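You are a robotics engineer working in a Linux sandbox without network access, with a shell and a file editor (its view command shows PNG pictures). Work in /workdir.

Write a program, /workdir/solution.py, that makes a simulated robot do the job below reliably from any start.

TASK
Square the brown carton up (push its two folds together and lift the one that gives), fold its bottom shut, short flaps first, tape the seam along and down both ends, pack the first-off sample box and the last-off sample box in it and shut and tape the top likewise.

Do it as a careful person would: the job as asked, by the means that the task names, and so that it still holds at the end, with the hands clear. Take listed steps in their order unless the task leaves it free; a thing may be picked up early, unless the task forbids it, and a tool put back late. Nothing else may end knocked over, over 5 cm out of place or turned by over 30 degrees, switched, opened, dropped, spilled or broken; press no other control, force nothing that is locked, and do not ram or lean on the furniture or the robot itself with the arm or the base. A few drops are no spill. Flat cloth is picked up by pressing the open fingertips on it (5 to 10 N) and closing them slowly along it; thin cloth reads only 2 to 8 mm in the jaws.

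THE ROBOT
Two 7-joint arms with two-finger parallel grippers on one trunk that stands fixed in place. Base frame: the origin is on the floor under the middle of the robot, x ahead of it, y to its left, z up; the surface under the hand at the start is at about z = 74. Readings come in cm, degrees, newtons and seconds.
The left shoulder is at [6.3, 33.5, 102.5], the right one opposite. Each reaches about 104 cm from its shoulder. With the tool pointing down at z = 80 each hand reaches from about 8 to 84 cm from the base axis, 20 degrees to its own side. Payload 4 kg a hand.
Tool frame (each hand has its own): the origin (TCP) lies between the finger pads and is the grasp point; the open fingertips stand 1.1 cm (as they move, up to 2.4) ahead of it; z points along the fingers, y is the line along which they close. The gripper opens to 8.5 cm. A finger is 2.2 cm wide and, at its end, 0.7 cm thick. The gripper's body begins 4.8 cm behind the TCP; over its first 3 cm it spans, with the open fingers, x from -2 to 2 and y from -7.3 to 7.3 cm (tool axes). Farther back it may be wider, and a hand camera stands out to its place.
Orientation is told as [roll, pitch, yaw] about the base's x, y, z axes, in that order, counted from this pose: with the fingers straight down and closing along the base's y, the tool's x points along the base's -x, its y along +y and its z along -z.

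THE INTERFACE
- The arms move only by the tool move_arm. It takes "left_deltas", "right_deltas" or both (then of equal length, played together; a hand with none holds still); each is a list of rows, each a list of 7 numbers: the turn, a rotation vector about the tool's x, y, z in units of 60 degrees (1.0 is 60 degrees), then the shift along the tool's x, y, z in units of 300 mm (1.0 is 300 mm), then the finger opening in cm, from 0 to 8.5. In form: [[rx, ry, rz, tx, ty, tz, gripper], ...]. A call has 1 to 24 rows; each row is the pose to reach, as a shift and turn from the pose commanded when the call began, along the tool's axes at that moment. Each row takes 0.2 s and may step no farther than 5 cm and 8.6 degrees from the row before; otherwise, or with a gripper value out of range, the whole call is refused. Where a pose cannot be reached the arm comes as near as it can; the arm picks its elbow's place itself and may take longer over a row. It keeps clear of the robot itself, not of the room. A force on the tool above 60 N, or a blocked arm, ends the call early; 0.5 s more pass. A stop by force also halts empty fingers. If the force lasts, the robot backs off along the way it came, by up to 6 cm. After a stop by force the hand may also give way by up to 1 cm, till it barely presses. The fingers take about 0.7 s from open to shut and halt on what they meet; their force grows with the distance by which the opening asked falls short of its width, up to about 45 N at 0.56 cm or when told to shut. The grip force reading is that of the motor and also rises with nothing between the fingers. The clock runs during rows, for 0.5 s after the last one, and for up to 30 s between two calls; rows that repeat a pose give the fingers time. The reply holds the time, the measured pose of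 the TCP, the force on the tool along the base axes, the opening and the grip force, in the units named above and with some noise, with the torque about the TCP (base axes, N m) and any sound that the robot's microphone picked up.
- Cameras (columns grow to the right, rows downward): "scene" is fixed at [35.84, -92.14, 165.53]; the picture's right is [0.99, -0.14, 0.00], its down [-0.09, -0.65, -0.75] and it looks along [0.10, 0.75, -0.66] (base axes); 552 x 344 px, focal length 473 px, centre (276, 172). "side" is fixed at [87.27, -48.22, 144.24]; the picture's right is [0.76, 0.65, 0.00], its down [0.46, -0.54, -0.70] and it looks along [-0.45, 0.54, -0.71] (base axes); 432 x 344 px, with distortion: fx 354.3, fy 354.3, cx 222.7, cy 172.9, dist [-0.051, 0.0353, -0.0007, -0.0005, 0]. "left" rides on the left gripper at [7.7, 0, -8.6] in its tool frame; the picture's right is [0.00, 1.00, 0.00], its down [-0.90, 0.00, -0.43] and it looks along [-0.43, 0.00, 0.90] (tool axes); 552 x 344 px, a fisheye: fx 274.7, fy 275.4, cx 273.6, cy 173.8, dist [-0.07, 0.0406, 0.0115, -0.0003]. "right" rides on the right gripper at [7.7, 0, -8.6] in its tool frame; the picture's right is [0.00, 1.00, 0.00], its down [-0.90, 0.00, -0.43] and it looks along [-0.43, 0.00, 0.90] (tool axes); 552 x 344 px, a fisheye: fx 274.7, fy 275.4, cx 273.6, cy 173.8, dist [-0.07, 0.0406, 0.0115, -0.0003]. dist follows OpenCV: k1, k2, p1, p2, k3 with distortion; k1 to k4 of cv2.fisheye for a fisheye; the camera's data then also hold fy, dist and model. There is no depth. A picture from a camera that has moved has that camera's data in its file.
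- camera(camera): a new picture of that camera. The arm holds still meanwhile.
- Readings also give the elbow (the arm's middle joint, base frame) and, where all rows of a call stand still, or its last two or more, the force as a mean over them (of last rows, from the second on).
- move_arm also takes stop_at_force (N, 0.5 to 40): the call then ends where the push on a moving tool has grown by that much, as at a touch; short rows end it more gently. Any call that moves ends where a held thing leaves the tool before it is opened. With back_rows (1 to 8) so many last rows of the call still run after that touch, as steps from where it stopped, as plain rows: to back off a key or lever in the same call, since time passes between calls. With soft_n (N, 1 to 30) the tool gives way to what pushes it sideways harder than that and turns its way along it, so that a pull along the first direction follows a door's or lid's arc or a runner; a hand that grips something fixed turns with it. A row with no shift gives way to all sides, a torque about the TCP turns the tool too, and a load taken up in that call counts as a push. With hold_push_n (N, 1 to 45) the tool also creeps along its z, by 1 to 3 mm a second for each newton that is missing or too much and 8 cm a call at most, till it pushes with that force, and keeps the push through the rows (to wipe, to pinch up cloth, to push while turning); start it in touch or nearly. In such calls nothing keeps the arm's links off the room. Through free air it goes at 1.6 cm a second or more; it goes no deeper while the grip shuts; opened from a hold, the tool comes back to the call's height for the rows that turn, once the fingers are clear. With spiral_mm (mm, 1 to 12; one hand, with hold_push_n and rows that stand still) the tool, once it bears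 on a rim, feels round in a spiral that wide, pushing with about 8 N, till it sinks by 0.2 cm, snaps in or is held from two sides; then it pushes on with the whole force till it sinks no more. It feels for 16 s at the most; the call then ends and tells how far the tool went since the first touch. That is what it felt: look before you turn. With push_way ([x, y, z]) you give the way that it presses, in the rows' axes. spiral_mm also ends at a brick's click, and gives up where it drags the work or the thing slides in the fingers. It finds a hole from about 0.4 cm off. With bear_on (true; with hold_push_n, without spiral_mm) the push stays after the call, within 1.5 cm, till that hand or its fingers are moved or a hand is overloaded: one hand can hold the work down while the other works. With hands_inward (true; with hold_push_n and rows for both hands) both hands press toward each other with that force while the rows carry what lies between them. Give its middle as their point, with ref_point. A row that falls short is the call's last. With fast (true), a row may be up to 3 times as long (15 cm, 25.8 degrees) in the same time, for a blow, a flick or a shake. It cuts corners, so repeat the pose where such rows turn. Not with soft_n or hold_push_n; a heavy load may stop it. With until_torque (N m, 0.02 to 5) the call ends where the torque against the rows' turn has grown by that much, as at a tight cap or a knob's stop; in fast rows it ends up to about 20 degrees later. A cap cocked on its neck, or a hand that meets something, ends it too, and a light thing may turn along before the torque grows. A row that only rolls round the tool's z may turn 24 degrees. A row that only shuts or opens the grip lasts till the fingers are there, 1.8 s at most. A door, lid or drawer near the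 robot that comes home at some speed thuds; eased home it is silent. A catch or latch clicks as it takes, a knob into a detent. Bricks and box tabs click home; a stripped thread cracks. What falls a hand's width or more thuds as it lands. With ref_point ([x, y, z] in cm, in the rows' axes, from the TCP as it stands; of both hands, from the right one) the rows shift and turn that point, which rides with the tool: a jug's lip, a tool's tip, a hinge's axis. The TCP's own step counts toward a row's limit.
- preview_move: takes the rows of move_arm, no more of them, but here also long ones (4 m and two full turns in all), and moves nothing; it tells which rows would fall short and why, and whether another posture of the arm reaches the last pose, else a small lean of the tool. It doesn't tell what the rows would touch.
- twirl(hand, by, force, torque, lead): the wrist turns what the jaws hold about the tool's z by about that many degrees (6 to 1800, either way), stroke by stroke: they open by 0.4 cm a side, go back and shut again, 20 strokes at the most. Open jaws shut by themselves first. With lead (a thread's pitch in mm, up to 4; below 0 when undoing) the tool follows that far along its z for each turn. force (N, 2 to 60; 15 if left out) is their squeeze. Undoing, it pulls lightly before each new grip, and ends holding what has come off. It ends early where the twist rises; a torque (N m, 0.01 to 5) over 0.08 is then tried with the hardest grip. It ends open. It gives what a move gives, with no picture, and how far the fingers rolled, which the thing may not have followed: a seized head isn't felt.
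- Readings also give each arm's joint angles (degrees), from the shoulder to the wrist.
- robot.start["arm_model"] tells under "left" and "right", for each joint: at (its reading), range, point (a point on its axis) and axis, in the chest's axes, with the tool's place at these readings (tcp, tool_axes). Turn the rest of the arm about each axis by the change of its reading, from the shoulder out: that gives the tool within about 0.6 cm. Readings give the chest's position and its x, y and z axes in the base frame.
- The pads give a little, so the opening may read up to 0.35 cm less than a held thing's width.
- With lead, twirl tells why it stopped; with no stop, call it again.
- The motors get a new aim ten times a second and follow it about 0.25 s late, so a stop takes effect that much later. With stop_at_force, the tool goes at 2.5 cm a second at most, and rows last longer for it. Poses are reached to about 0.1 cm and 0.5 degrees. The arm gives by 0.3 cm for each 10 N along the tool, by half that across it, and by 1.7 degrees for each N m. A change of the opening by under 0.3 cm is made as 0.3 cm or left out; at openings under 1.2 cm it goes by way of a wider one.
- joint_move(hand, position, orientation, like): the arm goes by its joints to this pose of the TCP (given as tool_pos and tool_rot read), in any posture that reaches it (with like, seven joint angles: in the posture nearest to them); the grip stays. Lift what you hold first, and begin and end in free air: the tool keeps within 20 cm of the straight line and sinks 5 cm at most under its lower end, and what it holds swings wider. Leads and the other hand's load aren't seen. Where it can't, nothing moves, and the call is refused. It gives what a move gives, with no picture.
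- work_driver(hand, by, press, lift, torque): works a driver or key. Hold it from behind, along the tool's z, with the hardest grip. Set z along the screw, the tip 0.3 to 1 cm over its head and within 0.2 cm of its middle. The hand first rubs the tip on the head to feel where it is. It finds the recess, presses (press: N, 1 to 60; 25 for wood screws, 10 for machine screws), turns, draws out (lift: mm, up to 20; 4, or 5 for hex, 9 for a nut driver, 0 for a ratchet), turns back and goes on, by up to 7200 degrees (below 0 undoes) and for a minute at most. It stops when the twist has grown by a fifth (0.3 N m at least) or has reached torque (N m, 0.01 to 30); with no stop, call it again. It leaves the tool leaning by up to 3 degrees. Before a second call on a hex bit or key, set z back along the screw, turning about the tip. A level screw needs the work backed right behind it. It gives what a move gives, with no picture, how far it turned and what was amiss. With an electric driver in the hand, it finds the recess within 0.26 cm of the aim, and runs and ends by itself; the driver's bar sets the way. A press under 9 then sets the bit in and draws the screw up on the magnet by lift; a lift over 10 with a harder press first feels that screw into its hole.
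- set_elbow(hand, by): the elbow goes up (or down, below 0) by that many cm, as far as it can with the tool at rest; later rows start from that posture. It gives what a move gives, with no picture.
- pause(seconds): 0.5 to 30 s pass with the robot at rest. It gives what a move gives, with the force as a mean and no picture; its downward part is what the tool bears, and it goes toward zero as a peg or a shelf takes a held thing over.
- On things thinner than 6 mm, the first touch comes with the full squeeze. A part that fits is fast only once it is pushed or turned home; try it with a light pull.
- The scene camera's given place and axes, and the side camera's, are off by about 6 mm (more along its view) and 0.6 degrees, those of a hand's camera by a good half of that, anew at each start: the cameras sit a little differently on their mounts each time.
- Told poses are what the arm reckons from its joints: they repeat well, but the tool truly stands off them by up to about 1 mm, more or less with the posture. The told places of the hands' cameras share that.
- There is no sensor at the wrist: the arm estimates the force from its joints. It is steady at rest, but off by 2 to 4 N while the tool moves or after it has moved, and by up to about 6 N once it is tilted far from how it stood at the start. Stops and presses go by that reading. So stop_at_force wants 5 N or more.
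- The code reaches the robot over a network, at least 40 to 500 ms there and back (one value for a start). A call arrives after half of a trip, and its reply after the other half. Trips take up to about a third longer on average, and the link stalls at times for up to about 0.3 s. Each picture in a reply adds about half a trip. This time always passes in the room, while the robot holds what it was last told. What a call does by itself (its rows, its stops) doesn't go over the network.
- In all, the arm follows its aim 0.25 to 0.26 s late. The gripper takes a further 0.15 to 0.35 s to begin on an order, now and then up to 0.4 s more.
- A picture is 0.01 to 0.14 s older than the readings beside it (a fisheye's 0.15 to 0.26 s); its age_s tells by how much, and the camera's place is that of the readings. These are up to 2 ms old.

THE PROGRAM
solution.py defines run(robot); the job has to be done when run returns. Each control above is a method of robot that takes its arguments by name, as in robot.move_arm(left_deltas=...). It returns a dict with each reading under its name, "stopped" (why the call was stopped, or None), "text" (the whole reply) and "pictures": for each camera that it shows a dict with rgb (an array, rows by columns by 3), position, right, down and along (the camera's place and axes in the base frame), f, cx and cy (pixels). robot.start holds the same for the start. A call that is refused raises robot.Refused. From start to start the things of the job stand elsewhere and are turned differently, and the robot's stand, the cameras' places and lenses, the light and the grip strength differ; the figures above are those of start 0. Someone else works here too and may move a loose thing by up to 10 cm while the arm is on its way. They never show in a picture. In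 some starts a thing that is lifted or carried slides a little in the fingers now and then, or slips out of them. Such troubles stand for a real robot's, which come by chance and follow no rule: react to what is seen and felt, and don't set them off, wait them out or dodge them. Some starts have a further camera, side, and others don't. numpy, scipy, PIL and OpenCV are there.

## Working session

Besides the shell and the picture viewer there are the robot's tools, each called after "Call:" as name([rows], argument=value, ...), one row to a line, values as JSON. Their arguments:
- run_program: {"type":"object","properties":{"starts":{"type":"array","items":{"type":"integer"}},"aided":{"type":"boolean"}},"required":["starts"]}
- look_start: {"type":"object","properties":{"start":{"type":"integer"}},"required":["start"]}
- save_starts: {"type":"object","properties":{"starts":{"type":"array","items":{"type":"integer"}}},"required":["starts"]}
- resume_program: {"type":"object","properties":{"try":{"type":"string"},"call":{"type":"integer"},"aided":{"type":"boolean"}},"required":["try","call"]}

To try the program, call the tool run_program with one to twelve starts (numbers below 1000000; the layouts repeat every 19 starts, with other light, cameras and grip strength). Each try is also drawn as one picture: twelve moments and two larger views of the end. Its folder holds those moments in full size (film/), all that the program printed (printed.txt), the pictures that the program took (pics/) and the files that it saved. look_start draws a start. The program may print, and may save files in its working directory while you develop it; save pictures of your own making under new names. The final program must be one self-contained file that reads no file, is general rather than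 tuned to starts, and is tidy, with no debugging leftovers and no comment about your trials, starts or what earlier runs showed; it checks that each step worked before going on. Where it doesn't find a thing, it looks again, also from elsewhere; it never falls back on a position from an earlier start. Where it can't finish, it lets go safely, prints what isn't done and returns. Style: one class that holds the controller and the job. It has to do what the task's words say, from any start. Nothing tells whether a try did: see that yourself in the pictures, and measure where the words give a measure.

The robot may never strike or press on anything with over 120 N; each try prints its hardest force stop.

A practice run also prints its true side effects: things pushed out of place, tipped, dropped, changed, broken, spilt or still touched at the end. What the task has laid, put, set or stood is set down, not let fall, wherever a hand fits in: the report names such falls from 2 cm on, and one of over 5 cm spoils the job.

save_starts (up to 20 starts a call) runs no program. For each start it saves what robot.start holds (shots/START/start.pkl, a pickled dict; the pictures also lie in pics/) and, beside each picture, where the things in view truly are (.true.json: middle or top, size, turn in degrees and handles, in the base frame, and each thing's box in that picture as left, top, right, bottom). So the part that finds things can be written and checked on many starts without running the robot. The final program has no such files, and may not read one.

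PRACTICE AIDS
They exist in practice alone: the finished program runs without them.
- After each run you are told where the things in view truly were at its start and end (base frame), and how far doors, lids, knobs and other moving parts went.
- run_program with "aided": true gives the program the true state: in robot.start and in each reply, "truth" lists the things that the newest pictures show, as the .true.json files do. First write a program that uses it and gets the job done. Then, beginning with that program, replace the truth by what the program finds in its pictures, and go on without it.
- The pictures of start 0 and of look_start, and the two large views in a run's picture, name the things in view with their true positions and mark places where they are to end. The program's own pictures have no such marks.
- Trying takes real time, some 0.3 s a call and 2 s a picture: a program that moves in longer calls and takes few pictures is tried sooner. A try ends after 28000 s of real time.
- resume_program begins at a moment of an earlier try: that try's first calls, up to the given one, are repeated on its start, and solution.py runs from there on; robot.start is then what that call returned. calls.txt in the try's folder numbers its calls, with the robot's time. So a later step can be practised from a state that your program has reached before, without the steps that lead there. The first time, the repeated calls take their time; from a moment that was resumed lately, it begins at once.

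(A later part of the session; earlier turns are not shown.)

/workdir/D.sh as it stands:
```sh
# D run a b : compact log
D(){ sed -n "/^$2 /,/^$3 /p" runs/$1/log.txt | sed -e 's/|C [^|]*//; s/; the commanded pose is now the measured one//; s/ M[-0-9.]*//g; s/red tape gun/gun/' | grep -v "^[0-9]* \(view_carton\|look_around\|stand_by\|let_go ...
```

Call:
resume_program(try="038_start4", call=136, aided=true)

```text
start 4: the program ran to its end; ended at 1958 s after 657 calls; force stops 0; side effects: none; picture: runs/042_start4/film.png
truly, at the start (base frame, cm): brown carton middle [41.1, -8.3, 74.2], turned -62.0 degrees; first-off sample box middle [43.0, 8.0, 77.4], turned -16.0 degrees; brown carton inside top [37.2, -10.5, 81.3], turned -62.0 degrees; last-off sample box middle [57.5, 12.1, 77.4], turned 158.0 degrees; brown carton back wall middle [47.7, -20.6, 75.1], turned to 178.0 degrees (shut 90.0, open 0.0); brown carton right wall middle [49.2, -23.3, 74.4], turned to 2.0 degrees (shut 90.0, open 0.0); brown carton back top flap middle [55.3, -16.5, 75.1], turned to 0.0 degrees (shut 90.0, open 0.0); brown carton back bottom flap middle [40.1, -24.7, 75.1], turned to 0.0 degrees (shut 90.0, open 0.0); brown carton right bottom flap middle [41.9, -27.2, 74.4], turned to -0.0 degrees (shut 90.0, open 0.0); leaflet middle [75.4, -19.7, 87.3], turned -91.0 degrees; brown carton front top flap middle [48.7, -4.2, 74.2], turned to 0.0 degrees (shut 90.0, open 0.0); brown carton left wall middle [39.6, -5.7, 74.8], turned to 2.0 degrees (shut 90.0, open 0.0); brown carton front bottom flap middle [33.5, -12.4, 74.2], turned to 0.0 degrees (shut 90.0, open 0.0); brown carton left top flap middle [46.9, -1.8, 74.8], turned to 0.0 degrees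 (shut 90.0, open 0.0); brown carton left bottom flap middle [32.4, -9.6, 74.8], turned to 0.0 degrees (shut 90.0, open 0.0); red tape gun middle [52.9, -55.2, 76.9], turned 12.0 degrees
truly, at the end (base frame, cm): brown carton middle [39.4, 6.1, 86.1], turned -149.0 degrees; first-off sample box middle [43.2, 29.0, 77.4], turned 0.0 degrees; last-off sample box middle [56.3, 29.1, 77.4], turned 180.0 degrees; brown carton front bottom flap middle [40.6, 4.2, 94.0], turned to 39.5 degrees (shut 90.0, open 0.0); red tape gun middle [53.1, -55.4, 76.9], turned 12.0 degrees; brown carton back bottom flap middle [45.3, -4.0, 93.5], turned to 49.2 degrees (shut 90.0, open 0.0); brown carton left bottom flap middle [48.8, 3.3, 91.1], turned to 86.3 degrees (shut 90.0, open 0.0); brown carton right bottom flap middle [37.4, -3.5, 91.0], turned to 86.9 degrees (shut 90.0, open 0.0); brown carton left wall middle [51.8, 5.1, 86.1], turned to 89.6 degrees (shut 90.0, open 0.0); brown carton back wall middle [46.7, -6.3, 86.1], turned to 90.4 degrees (shut 90.0, open 0.0); brown carton right wall middle [34.3, -5.3, 86.1], turned to 89.6 degrees (shut 90.0, open 0.0); brown carton left top flap middle [51.8, 5.1, 77.9], turned to 0.0 degrees (shut 90.0, open 0.0); brown carton front top flap middle [39.5, 6.1, 77.5], turned to 1.0 degrees (shut 90.0, open 0.0); brown carton back top flap middle [46.6, -6.2, 77.5], turned to 1.6 degrees (shut 90.0, open 0.0); brown carton right top flap middle [34.3, -5.3, 77.9], turned to -0.0 degrees (shut 90.0, open 0.0)
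truly, parts that move: brown carton back wall turns from 90 (shut) to 0 (open) degrees: 178 at the start, 90.4 to 178 on the way, 90.4 at the end; brown carton right wall turns from 90 (shut) to 0 (open) degrees: 2 at the start, 2 to 89.6 on the way, 89.6 at the end; brown carton back top flap turns from 90 (shut) to 0 (open) degrees: 0 at the start, 0 to 1.6 on the way, 1.6 at the end; brown carton back bottom flap turns from 90 (shut) to 0 (open) degrees: 0 at the start, 0 to 49.2 on the way, 49.2 at the end; brown carton right bottom flap turns from 90 (shut) to 0 (open) degrees: -0 at the start, -0 to 86.9 on the way, 86.9 at the end; brown carton front top flap turns from 90 (shut) to 0 (open) degrees: 0 at the start, 0 to 1 on the way, 1 at the end; brown carton left wall turns from 90 (shut) to 0 (open) degrees: 2 at the start, 2 to 89.6 on the way, 89.6 at the end; brown carton front bottom flap turns from 90 (shut) to 0 (open) degrees: 0 at the start, 0 to 39.5 on the way, 39.5 at the end
While trying to recover: test drop.
While trying to recover: test drop.
While trying to recover: test drop.
While trying to recover: test drop.
While trying to recover: a hand was stopped on its way.
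While trying to recover: the tape gun is not in the fingers.
While trying to recover: test drop.
While trying to recover: test drop.
While trying to recover: test drop.
While trying to recover: test drop.
```

```bash
cd /workdir; for r in runs/042_*; do echo $r; grep -E "^==|\?\?|#gun.*(q[^ ]*,|False)|@@.*(leaflet|box)|limit" $r/log.txt | grep -v "test drop" | cut -c1-130; done
```

```text
runs/042_start4
== drop 0 call 152 45.0,-41.0,94.2 -> [45.4, -42.8, 87.0] -125.0 63
   #gun 171 True q0.51,0.52,0.55,0.77 49.8,-32.9 on its roll err -0.50,-0.57 1.0 tilt 90
   #gun 189 True q0.54,0.59,0.59,0.77 50.5,-35.8 on its roll err -0.32,-0.34 -0.0 tilt 90
   #gun 207 True q0.56,0.61,0.58,0.79 49.3,-38.4 on its roll err -0.26,-0.17 -0.4 tilt 90
== drop 1 call 260 43.5,-29.4,108.9 -> [50.3, -41.2, 76.7] -156.0 176
   @@ 273 leaflet [75.4, -19.7, 87.3] -91.0 -> [76.0, -19.5, 87.3] -89.0 0
   #gun 278 True q0.54,0.71,0.50,0.42 49.8,-41.3 upside down err -0.53,-0.10 -0.8 tilt 176
== drop 2 call 336 44.2,-34.7,102.6 -> [39.3, -23.9, 76.9] -165.0 0
== drop 3 call 404 45.0,-41.0,95.0 -> [44.3, -39.8, 86.7] 145.0 92
   #gun 425 True q0.32,0.82 34.8,-52.5 upside down err -0.06,0.06 -2.3 tilt 176
   ?? While trying to recover: a hand was stopped on its way.
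   ?? While trying to recover: the tape gun is not in the fingers.
   #gun 458 True q0.37,0.70,0.53,0.39 39.5,-47.6 upside down err -0.08,0.06 1.4 tilt 176
== drop 4 call 516 43.5,-29.0,109.4 -> [50.3, -39.7, 76.7] 172.0 175
   #gun 534 True q0.38,0.70,0.49,0.41 50.4,-40.6 upside down err -0.10,-0.11 -0.7 tilt 176
== drop 5 call 594 43.1,-25.7,113.3 -> [51.8, -32.3, 76.7] -139.0 176
   @@ 607 leaflet [76.0, -19.5, 87.3] -89.0 -> [77.0, -19.3, 87.3] -88.0 0
   #gun 612 True q0.39,0.68,0.50,0.41 51.7,-32.0 upside down err 0.05,0.33 -1.1 tilt 176
   #gun 629 True q0.41,0.71,0.53,0.46 47.3,-45.4 upside down err -0.19,0.06 -1.1 tilt 176
== drop 6 call 686 45.0,-41.0,95.3 -> [43.5, -40.8, 86.6] -174.0 75
== drop 7 call 741 47.2,-28.9,103.1 -> [41.2, -20.9, 76.9] 168.0 0
== drops done
```

```bash
cd /workdir; source D.sh; D 042_start4 172 181 150; echo; D 042_start4 208 218 150 | grep -v @@; echo;  D 042_start4 426 441 190
```

```text
172 drag_gun:1188 t406 |r 47.3,-35.6,104.4 F1,2,-1 g0.00 || r 2,15,8,89,-2,76,-84
173 drag_gun:1189 t414 |r 47.3,-35.6,88.4 F1,0,-1 g0.00 || r 1,25,6,107,-4,48,-83
174 press:480 t415 |r 47.4,-35.5,88.1 F-0,-0,-1 g0.00 || r 1,26,6,107,-4,48,-83
175 press:480 t416 |r 47.4,-35.6,87.7 F-1,1,-1 g0.00 || r 1,26,6,107,-4,47,-83
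176 press:480 t417 |r 47.4,-35.6,87.3 F-1,0,0 g0.00 || r 1,26,6,108,-4,46,-83
177 press:480 t418 |r 47.3,-35.6,87.0 F-0,0,-1 g0.00 || r 0,27,6,108,-4,46,-83
178 press:480 t420 |r 47.3,-35.6,87.0 F-2,0,5 g0.00 || r 0,27,6,108,-4,46,-82
179 press:480 t421 |r 47.3,-35.6,87.0 F-3,-0,7 g0.00 || r 0,27,6,108,-4,45,-82
180 drag_gun:1192 t424 |r 44.0,-48.0,86.6 F-0,3,-2 g0.00 || r -16,27,8,109,-5,44,-64

208 tip_gun:1176 t523 |r 54.6,-33.1,103.7 F2,0,-1 g6.53 || r -1,39,-20,58,23,103,30
209 tip_gun:1177 t533 |r 54.6,-33.2,78.7 F-0,1,0 g6.53 || r -2,54,-19,78,28,70,19
210 tip_gun:1178 t536 |r 54.6,-33.2,78.7 F-0,1,0 g3.41 || r -2,54,-19,78,28,71,19
211 skim:1144 t537 |r 54.6,-33.2,79.1 F-0,-0,-5 g3.41 || r -3,53,-19,79,28,70,19 |||G 49.6,-38.1,79.2 -135.0 90
212 skim:1148 t542 |r 52.1,-55.2,83.0 F1,2,-1 g3.41 || r -22,37,5,99,-4,37,-53 |||G 51.4,-48.8,80.5 99.0 96
213 skim:1148 t549 |r 46.2,-58.0,82.6 F-0,3,-7 g3.41 || r -40,55,12,72,-30,85,-107 |||G 52.6,-55.8,81.6 9.0 55
214 skim:1148 t550 |r 46.3,-58.4,83.2 F-1,3,-9 g3.41 || r -42,64,11,57,-30,101,-112 |||G 52.5,-55.8,81.9 9.0 45
215 tip_gun:1180 t552 |r 46.2,-58.4,82.0 F-0,2,-6 g3.41 || r -42,65,11,58,-30,100,-112 |||G 52.5,-55.8,80.6 9.0 45
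216 tip_gun:1180 t554 |r 46.2,-58.4,82.0 F-1,2,-3 g6.53 || r -42,65,11,57,-30,100,-112
217 tip_gun:1181 t556 |r 47.5,-64.7,89.1 F-1,3,-3 g6.53 || r -49,69,0,32,-23,118,-122
   !q 217 tip_gun:1181 right -49,69,0,32,-23,118,-122

426 take_gun:1121 t1045 |r 40.3,-53.8,103.0 F-1,1,-1 g4.60 || r -59,17,-37,93,11,73,126
427 take_gun:1121 t1046 |r 39.3,-53.4,101.7 F0,1,-0 g4.60 || r -66,18,-45,96,13,71,165
428 take_gun:1122 t1047 |r 39.4,-53.3,93.8 F0,1,-1 g4.60 || r -64,24,-44,105,19,58,159
   #gun 430 True q0.81 35.0,-53.6 upside down err 0.41,-0.05 -0.7 tilt 174
431 take_gun:1126 t1051 |r 39.6,-54.3,89.7 F-0,1,1 g4.60 || r -62,29,-41,108,23,52,157
   #gun 433 True q0.78 35.1,-53.5 upside down err 0.36,0.01 -1.0 tilt 176
   @@ 434 gun [34.7, -53.5, 76.7] 147.0 -> [34.5, -53.9, 76.8] 147.0 174
434 take_gun:1133 t1061 |r 44.8,-61.8,76.8 F0,-0,-1 g4.60 || r -56,49,-31,98,34,43,156
   @@ 435 gun [34.5, -53.9, 76.8] 147.0 -> [34.8, -53.5, 76.8] 148.0 177
435 take_gun:1135 t1063 |r 44.7,-61.8,77.0 F-0,-1,-2 g2.20 || r -56,49,-31,98,34,43,156
   @@ 436 gun [34.8, -53.5, 76.8] 148.0 -> [34.9, -53.4, 77.2] 147.0 176
436 skim:1144 t1064 |r 44.8,-61.8,79.1 F-0,2,-4 g2.20 || r -57,46,-33,98,33,45,156 |||G 34.9,-53.4,77.2 147.0 176
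   @@ 437 gun [34.9, -53.4, 77.2] 147.0 -> [25.6, -46.5, 77.4] 82.0 174
437 skim:1148 t1070 |r 22.2,-58.2,79.3 F-25,-8,2 g5.32 || r -55,28,-2,131,11,23,79 |||G 25.6,-46.5,77.4 82.0 174
   @@ 438 gun [25.6, -46.5, 77.4] 82.0 -> [37.5, -48.2, 76.9] 34.0 180
438 skim:1148 t1071 |r 22.1,-58.1,79.4 F-0,2,-2 g4.12 || r -54,28,-2,131,12,23,78 |||G 37.5,-48.2,76.9 34.0 180
   >> 438 skim:1148 stopped in row 2 (right hand): the arm was blocked
   ?? While trying to recover: a hand was stopped on its way.
   @@ 439 gun [37.5, -48.2, 76.9] 34.0 -> [39.6, -47.7, 76.7] 5.0 176
439 skim:1148 t1074 |r 49.0,-58.2,79.2 F1,0,-2 g0.00 || r -30,43,2,95,-2,42,43 |||G 39.6,-47.7,76.7 5.0 176
   ?? While trying to recover: the tape gun is not in the fingers.
```

```bash
cd /workdir && ls && wc job.py && sed -n 1,420p job.py
```

```text
D.sh
L.sh
aid.py
base.py
cam.py
dev.py
e.py
e1.py
e10.py
e2.py
e3.py
e4.py
e5.py
e6.py
e7.py
e8.py
e9.py
ed.py
job.py
job_034.py
job_037.py
job_old.py
kin.py
last.sh
lay.py
legs.py
log026.txt
mk.py
mk.sh
mont.py
off.py
p.py
pics
runs
shots
show.py
show.sh
sm.sh
solution.py
start0
t1.py
t2.py
t3.py
t4.py
t5.py
t6.py
t7.py
t8.py
t9.py
tp.py
v
v1.py
v2.py
v3.py
v4.py
vd.py
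vis.py
vt.py
walls.py
x.py
 1375  8134 65828 job.py
"""Erect a carton, tape its bottom, pack two sample boxes in it and tape its top.

Lengths are in cm and angles in degrees, in the robot's base frame. A tool pose is
(position, axes, opening). On the carton, u runs along the seam towards the right
hand's end and n = Z x u runs across it.
"""
import re
from contextlib import suppress

import cv2
import numpy as np
from scipy.optimize import minimize
from scipy.spatial.transform import Rotation

X, Y, Z = np.eye(3)
HANDS = ('left', 'right')
SIDE = {'left': -1, 'right': 1}
TABLE = 74.0
CAMERA = np.array([7.7, 0, -8.6])
# Joint angles beyond these would turn the wrist inside out.
NATURAL = np.array([180, 180, 180, 180, 125, 180, 180])
PLAIN_POSTURE = np.array([0, 10, 0, 95, 0, 75, -90])
TRIES = 6

# The carton: half lengths between its creases, flap length and card thickness.
LONG, WIDE, TALL, FLAP, CARD = 10.0, 7.0, 5.05, 7.0, 0.35
# Height of the middle of its body when it lies on a long wall, stands on its open
# top flaps or stands on its shut bottom.
MIDDLE = {'flat': CARD, 'lying': WIDE + CARD, 'inverted': TALL + FLAP + 0.05, 'upright': TALL + 0.2}
# The angles of its left, right, far and near flaps as the folding goes on.
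FOLDS = [[0, 0, 0, 0], [65, 65, 0, 0], [87, 87, 50, 42], [90, 90, 90, 90]]

BOX = np.array([6.8, 3.6, 6.8])
NAMES = {'green': 'first-off sample box', 'blue': 'last-off sample box'}

# The tape gun as it lies, from its middle: along the handle, to the left and up.
GUN_HEIGHT = 2.9
GUN_GRIP = np.array([-4.2, -1.76, 0.8])
GUN_ROLLER = np.array([14.15, -5.05, 0.0])
GUN_HUB = np.array([3.7, 0.95, 2.5])
HUB_RADIUS = 3.75
# The end of its handle, when it lies upside down.
GUN_TAIL = np.array([-12.6, 1.76, 0.0])
# Its roll and pitch when it stands on an edge.
GUN_EDGES = {'on its roller': (90, 7), 'on its roll': (-90, 21)}


def sin(deg):
    return np.sin(np.radians(deg))


def cos(deg):
    return np.cos(np.radians(deg))


def unit(v):
    return np.asarray(v, float) / np.linalg.norm(v)


def rot(axis, deg):
    return Rotation.from_rotvec(unit(axis) * np.radians(deg)).as_matrix()


def rotvec(matrix):
    return np.degrees(Rotation.from_matrix(matrix).as_rotvec())


def heading(start, end):
    """The turn about the vertical from one direction to another."""
    return np.degrees(np.arctan2(np.cross(start, end)[2], start @ end))


def blend(start, end, part):
    return start @ Rotation.from_rotvec(np.radians(rotvec(start.T @ end)) * part).as_matrix()


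def axes(fingers, camera):
    """Tool axes with the fingers along one direction and the camera towards another."""
    z = unit(fingers)
    y = unit(np.cross(z, camera))
    return np.column_stack([np.cross(y, z), y, z])


def tips_at(point, tool, gap):
    """The pose that puts the point midway between the fingertips at a given place."""
    lead = np.interp(gap, [0, 2.5, 5, 7, 8.5], [2.4, 2.35, 2.08, 1.6, 1.1])
    return point - lead * tool[:, 2], tool, gap


def looking(eye, target):
    """The pose of a hand whose camera is at one place and looks at another."""
    sight = unit(target - eye)
    fingers = rot(np.cross(Z, sight), 25.5) @ sight
    tool = axes(fingers, fingers - sight)
    return eye - tool @ CAMERA, tool, 8.5


def shifted(pose, by):
    return (pose[0] + by, *pose[1:])


def project(view, points):
    """The pixels at which a hand's fisheye camera shows points."""
    x, y, z = np.moveaxis((points - view['position']) @ view['frame'], -1, 0)
    radius = np.hypot(x, y) + 1e-9
    angle = np.arctan2(radius, z)
    scale = angle * np.polyval([*view['dist'][::-1], 1], angle ** 2) / radius
    return np.stack([view['cx'] + view['f'] * x * scale, view['cy'] + view['fy'] * y * scale], -1)


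def unproject(view, pixel, height):
    """The x and y of what a pixel shows, if it is at a height above the table."""
    matrix = np.array([[view['f'], 0, view['cx']], [0, view['fy'], view['cy']], [0, 0, 1]])
    x, y = cv2.fisheye.undistortPoints(np.array([[pixel]], float), matrix, np.array(view['dist']))[0, 0]
    ray = view['frame'] @ [x, y, 1]
    return (view['position'] + ray * (TABLE + height - view['position'][2]) / min(ray[2], -1e-3))[:2]


def sample(view, image, points):
    """An image's values where a view shows points, and 0 beyond its borders."""
    pixels = project(view, points).astype(np.float32)
    return cv2.remap(np.float32(image), pixels[..., 0], pixels[..., 1], cv2.INTER_LINEAR)


def patch(origin, first, firsts, second, seconds):
    """A grid of points on a plane."""
    return origin + np.multiply.outer(firsts, first)[:, None] + np.multiply.outer(seconds, second)


def table_colour(view):
    table = patch(TABLE * Z, X, np.arange(30, 62), Y, np.arange(-64, 30))
    found = sample(view, view['rgb'], table).reshape(-1, 3)
    found = found[(found.min(1) > 30) & (found.max(1) < 252)]
    white = np.median(found[found.min(1) >= np.percentile(found.min(1), 85)], 0)
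    return white / white.mean()


def colour_masks(rgb, cast):
    picture = cv2.GaussianBlur(np.float32(rgb / cast), (0, 0), 0.7)
    picture /= np.percentile(picture.min(2), 93)
    red, green, blue = np.moveaxis(picture + 0.02, -1, 0)
    warmth, yellowness = (red - blue) / red, (green - blue) / np.maximum(red - blue, 1e-3)
    masks = {'card': (warmth > 0.2) & (yellowness > 0.27) & (yellowness < 0.85) & (red > 0.27),
             'red': (green < 0.68 * red) & (yellowness < 0.22) & (red > 0.15),
             'green': (red < 0.75 * green) & (blue < 0.87 * green) & (green > 0.1),
             'blue': (red < 0.62 * blue) & (green < 0.85 * blue) & (blue > 0.14)}
    masks['tape'] = masks['card'] & (warmth > 0.56)
    for colour in NAMES:
        filled = cv2.morphologyEx(np.uint8(masks[colour]), cv2.MORPH_CLOSE, np.ones((5, 5)))
        for outline in cv2.findContours(filled, cv2.RETR_EXTERNAL, cv2.CHAIN_APPROX_SIMPLE)[0]:
            cv2.fillConvexPoly(filled, cv2.convexHull(outline), 1)
        masks[colour] = filled > 0
    masks['plain'] = (picture.max(2) > 0.25) & ~np.any(list(masks.values()), 0)
    return masks


def blobs(views, colour, height):
    """Where on the table the larger patches of a colour are."""
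    places = []
    for view in views:
        _, _, stats, centres = cv2.connectedComponentsWithStats(np.uint8(view[colour]))
        places += [unproject(view, centres[index], height)
                   for index in 1 + np.argsort(-stats[1:, 4])[:5] if stats[index, 4] > 120]
    return [(x, y) for x, y in places if 15 < x < 75 and -75 < y < 40]


def faces(corners):
    """Four-cornered faces with their edges cut up, since a fisheye bends them."""
    corners, part = np.array(corners, float)[:, :, None], np.arange(4)[:, None] / 4
    return (corners * (1 - part) + np.roll(corners, -1, 1) * part).reshape(-1, 16, 3)


def block(size, middle):
    ring = np.array([[-1, -1, 0], [1, -1, 0], [1, 1, 0], [-1, 1, 0]]) / 2
    return faces([np.roll(ring + side * Z, turn, 1)
                  for turn in range(3) for side in (-0.5, 0.5)]) * size + middle


def disc(radius, middle):
    angles = np.arange(16) * 22.5
    return (middle + 1.01 * radius * np.column_stack([cos(angles), sin(angles), 0 * angles]))[None]


def carton_shape(stance, square, upper, lower):
    """The carton on the table, with u along x. Its walls meet at the angle square.

    upper and lower are the angles by which the left, right, far and near flaps are folded in.
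    """
    lean = (WIDE + CARD / 2) * np.array([cos(square), -sin(square), 0])
    long = (LONG + CARD / 2) * X
    walls = [(-long, lean, X), (long, lean, -X), (-lean, long, -Y), (lean, long, Y)]
    corners = []
    for index, (middle, half, inward) in enumerate(walls):
        edges = [middle + TALL * Z, middle - TALL * Z]
        parts = [edges]
        for edge, way, angle in zip(edges, (Z, -Z), (upper[index], lower[index])):
            crease = edge + CARD * sin(angle) * way * (index > 1)
            parts.append([crease, crease + FLAP * (way * cos(angle) + inward * sin(angle))])
        corners += [[a - half, a + half, b + half, b - half] for a, b in parts]
    if stance == 'lying':
        return faces(corners) @ rot(X, 90) + MIDDLE[stance] * sin(square) * Z
    return faces(corners) + MIDDLE[stance] * Z


def placed(shape, x, y, yaw):
    return shape @ rot(Z, -yaw) + [x, y, TABLE]


def silhouette(view, shape):
    mask = np.zeros(view['plain'].shape, np.uint8)
    for outline in np.int32(np.clip(project(view, shape), -2000, 2000) * 16):
        cv2.fillPoly(mask, [outline], 1, cv2.LINE_8, 4)
    return mask


def fit(views, colour, shape, guesses, steps):
    """The values for which shape(*values) best covers a colour, and how well, from 0 to 1."""
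    gains = [np.float32(np.where(view[colour], 1, np.where(view['plain'], -1, -0.15))) for view in views]

    def gain(values):
        outline = shape(*values)
        return sum(cv2.sumElems(cv2.bitwise_and(image, image, mask=silhouette(view, outline)))[0]
                   for view, image in zip(views, gains))

    values = max(np.array(guesses, float), key=gain)
    for size in (1, 0.3):
        simplex = values + size * np.vstack([np.zeros(len(steps)), np.diag(steps)])
        values = minimize(lambda values: -gain(values), values, method='Nelder-Mead', options=dict(
            initial_simplex=simplex, xatol=0.05, fatol=5, maxfev=70 * len(steps))).x
    both = either = 0
    for view in views:
        mask = silhouette(view, shape(*values))
        near = cv2.dilate(mask, np.ones((25, 25))) > 0
        both += np.sum(view[colour] & (mask > 0))
        either += np.sum(view[colour] & near | (mask > 0) & view['plain'])
    return values, both / (either + 100)


def locate(views, colour, shape, turns, *marks):
    """Place, direction and quality of a rigid shape whose colour is centred on marks."""
    guesses = [(*(place - (rot(Z, yaw) @ mark)[:2]), yaw)
               for mark in marks for place in blobs(views, colour, mark[2]) for yaw in turns]
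    if not guesses:
        return None, None, 0.0
    (x, y, yaw), quality = fit(views, colour, lambda *at: placed(shape, *at), guesses, [1.5, 1.5, 8])
    return np.array([x, y, TABLE]), rot(Z, yaw) @ X, quality


def shows_tape(views, origin, way, span, across):
    """Whether a strip along a line is redder, or shinier, than the card on both sides of it."""
    for view in views:
        left, strip, right = (
            np.median(sample(view, view['rgb'], patch(origin, way, span, across, side + np.arange(
                -0.8, 0.9, 0.2))), 1) + 1 for side in (-4.5, 0, 4.5))
        ratio = strip / np.sqrt(left * right)
        if np.mean((ratio[:, 0] > 1.07 * ratio[:, 1]) | (ratio[:, 0] > 1.3)) > 0.85:
            return True
    return False


FLAT_CARTON = block([2 * (LONG + WIDE) + 0.2, 2 * (TALL + FLAP), 2 * CARD], CARD * Z)
STANDING_BOX = block(BOX, BOX[2] / 2 * Z)
FALLEN_BOX = block(BOX[[0, 2, 1]], BOX[1] / 2 * Z)
GUN = np.vstack([block([13.05, 2.1, 3.4], [-8.82, GUN_GRIP[1], 0]), disc(HUB_RADIUS, GUN_HUB)])
# The gun's red parts in each way that it may lie. Upside down, its side plate hides the most.
GUN_SHAPES = {
    'right way up': GUN + GUN_HEIGHT * Z,
    'upside down': np.vstack([block([11.35, 2.1, 3.4], [-9.68, GUN_TAIL[1], 2.5]),
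                              np.minimum(disc(HUB_RADIUS, [3.7, -0.95, 4.6]), [99, -2.1, 99])]),
    **{lie: GUN @ rot(X, -roll) @ rot(Y, pitch) + 4.9 * Z for lie, (roll, pitch) in GUN_EDGES.items()}}


class Job:
    """The controller of both arms, and the job that it does with them."""

    def __init__(self, robot):
        self.robot = robot
        self.now = robot.start
        self.arms = self.arm_models()
        self.aim = {hand: (*self.pose(hand), 8.5) for hand in HANDS}
        self.held = {}
        self.cast, self.mount = {}, {hand: np.zeros(3) for hand in HANDS}
        self.views = []
        self.fold_spot = self.tape_spot = self.park_line = None
        self.stance, self.last_stance, self.at, self.u = 'flat', 'flat', None, -Y
        self.corner, self.flaps, self.bottom_shut = 0, FOLDS[0], False
        self.boxes = {}
        self.gun = self.gun_home = self.roller = None

    # ---- The arms' geometry ----

    def arm_models(self):
        start = self.robot.start
        chest, origin = np.array(start['chest axes']).T, np.array(start['chest position'])
        return {hand: dict(at=np.array(model['at']), range=np.array(model['range']),
                           points=np.array(model['point']) @ chest.T + origin,
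                           axes=np.array([chest @ unit(axis) for axis in model['axis']]),
                           tcp=chest @ model['tcp'] + origin,
                           tool=chest @ np.array(model['tool_axes']).T)
                for hand, model in start['arm_model'].items() if hand in HANDS}

    def forward(self, hand, joints):
        """The tool's position and axes, and the joints' points and axes, at these angles."""
        arm = self.arms[hand]
        turns = Rotation.from_rotvec(arm['axes'] * np.radians(joints - arm['at'])[:, None])
        total, shift, points, ways = np.eye(3), np.zeros(3), [], []
        for turn, point, axis in zip(turns.as_matrix(), arm['points'], arm['axes']):
            points.append(total @ point + shift)
            ways.append(total @ axis)
            shift = shift + total @ (point - turn @ point)
            total = total @ turn
        return total @ arm['tcp'] + shift, total @ arm['tool'], np.array(points), np.array(ways)

    def leeway(self, hand, path):
        """How far the joints stay from their ends along a path; below 0 if it is out of reach."""
        low, high = np.clip(self.arms[hand]['range'].T, -NATURAL, NATURAL)
        joints, least = np.array(self.now[hand + '_joint angles']), 90.0
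        counts = [self.row_count(*leg, 10, 25) for leg in zip([self.aim[hand]] + path, path)]
        for goal, tool, _ in self.rows(self.aim[hand], path, counts):
            for count in range(16):
                tcp, now, points, ways = self.forward(hand, joints)
                error = np.r_[(goal - tcp) / 30, np.radians(rotvec(tool @ now.T))]
                if count > 7 and np.linalg.norm(error) < 2e-3:
                    break
                jacobian = np.vstack([np.cross(ways, tcp - points).T / 30, ways.T])
                inverse = jacobian.T @ np.linalg.inv(jacobian @ jacobian.T + 1e-3 * np.eye(6))
                change = inverse @ error
                if count < 7:
                    crowding = ((2 * joints - low - high) / (high - low)) ** 5
                    elbow_up = np.cross(ways, points[3] - points)[:, 2] * (np.arange(7) < 3) / 80
                    change += 0.08 * (np.eye(7) - inverse @ jacobian) @ (elbow_up - crowding)
                change *= min(1, 0.4 / (abs(change).max() + 1e-9))
                joints = np.clip(joints + np.degrees(change), low, high)
            miss = np.linalg.norm(error)
            room = min((joints - low).min(), (high - joints).min())
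            least = min(least, room if miss < 0.01 else -100 * miss)
        return least

    # ---- Moving ----

    def pose(self, hand):
        turn = Rotation.from_euler('xyz', self.now[hand + '_tool_rot'], degrees=True)
        return np.array(self.now[hand + '_tool_pos']), turn.as_matrix() * [-1, 1, -1]

    def force(self, hand):
        return np.array(self.now[hand + '_contact_force'])

    def resync(self, hand):
        self.aim[hand] = (*self.pose(hand), self.aim[hand][2])

    @staticmethod
    def row_count(start, end, step, turn):
        return max(1, int(np.ceil(max(np.linalg.norm(end[0] - start[0]) / step,
                                      np.linalg.norm(rotvec(start[1].T @ end[1])) / turn) - 1e-6)))

    @staticmethod
    def rows(start, path, counts):
        """A path with each of its legs cut into so many rows."""
        return [(last[0] + (end[0] - last[0]) * part, blend(last[1], end[1], part), end[2])
                for last, end, count in zip([start] + path, path, counts)
                for part in np.arange(1, count + 1) / count]

    def go(self, step=4.0, turn=8.0, hold=0, guard=None, **paths):
        """Moves one hand or both through poses, in step. False if the guard's force stopped them."""
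        paths = {hand: path if isinstance(path, list) else [path] for hand, path in paths.items()}
        length = max(map(len, paths.values())) + hold
        paths = {hand: path + path[-1:] * (length - len(path)) for hand, path in paths.items()}
        counts = [max(self.row_count(([self.aim[hand]] + path)[index], path[index], step, turn)
                      for hand, path in paths.items()) for index in range(length)]
        paths = {hand: self.rows(self.aim[hand], path, counts) for hand, path in paths.items()}
        done = 0
        for _ in range(6 + sum(counts) // 20):
            lead = max(self.row_count(self.aim[hand], rows[done], 4.9, 8.55)
                       for hand, rows in paths.items())
            played = self.play({hand: (self.rows(self.aim[hand], [rows[done]], [lead])
                                       + rows[done + 1:])[:24] for hand, rows in paths.items()}, guard)
            self.check_held()
            if played is None and guard:
                return False
            if played is None:
                raise RuntimeError('a hand was stopped on its way')
            done += max(0, played - lead + 1)
            if done == sum(counts):
                break
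        if any(self.row_count(self.aim[hand], rows[-1], 1.5, 8) > 1 for hand, rows in paths.items()):
            raise RuntimeError('a hand cannot reach where it has to go')
        return True

    def approach(self, **paths):
        """Goes where nothing should be in the way, slowly enough to stop at a touch."""
        if not self.go(step=2, guard=12, **paths):
            raise RuntimeError('a hand met something')

    def check_held(self):
        for hand, (name, width) in list(self.held.items()):
            if self.now[hand + '_finger_gap'] < width:
                del self.held[hand]
                raise RuntimeError(f'the {name} is not in the fingers')

    def play(self, paths, guard):
        """One call of move_arm. Gives the number of rows done, or None after a stop by force."""
        order = {'stop_at_force': guard} if guard else {}
        for hand, rows in paths.items():
            origin, frame, _ = self.aim[hand]
            order[hand + '_deltas'] = [
                np.r_[rotvec(frame.T @ tool) / 60, frame.T @ (point - origin) / 30, gap].tolist()
                for point, tool, gap in rows]
        self.now = self.robot.move_arm(**order)
        text, stopped = self.now['text'], self.now['stopped']
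        done = len(next(iter(paths.values())))
        if stopped and re.search(r'row \d+', stopped):
            done = min(done, int(re.search(r'row (\d+)', stopped).group(1)))
        for hand, rows in paths.items():
            self.aim[hand] = rows[done - 1]
            if stopped or hand + ' hand out of reach' in text:
                self.resync(hand)
        return None if stopped and 'left the tool' not in stopped else done - bool(stopped)

    def swing_path(self, hand, goal, long_way):
        """Straight to a pose, with the wrist twisting the short or the long way round."""
```

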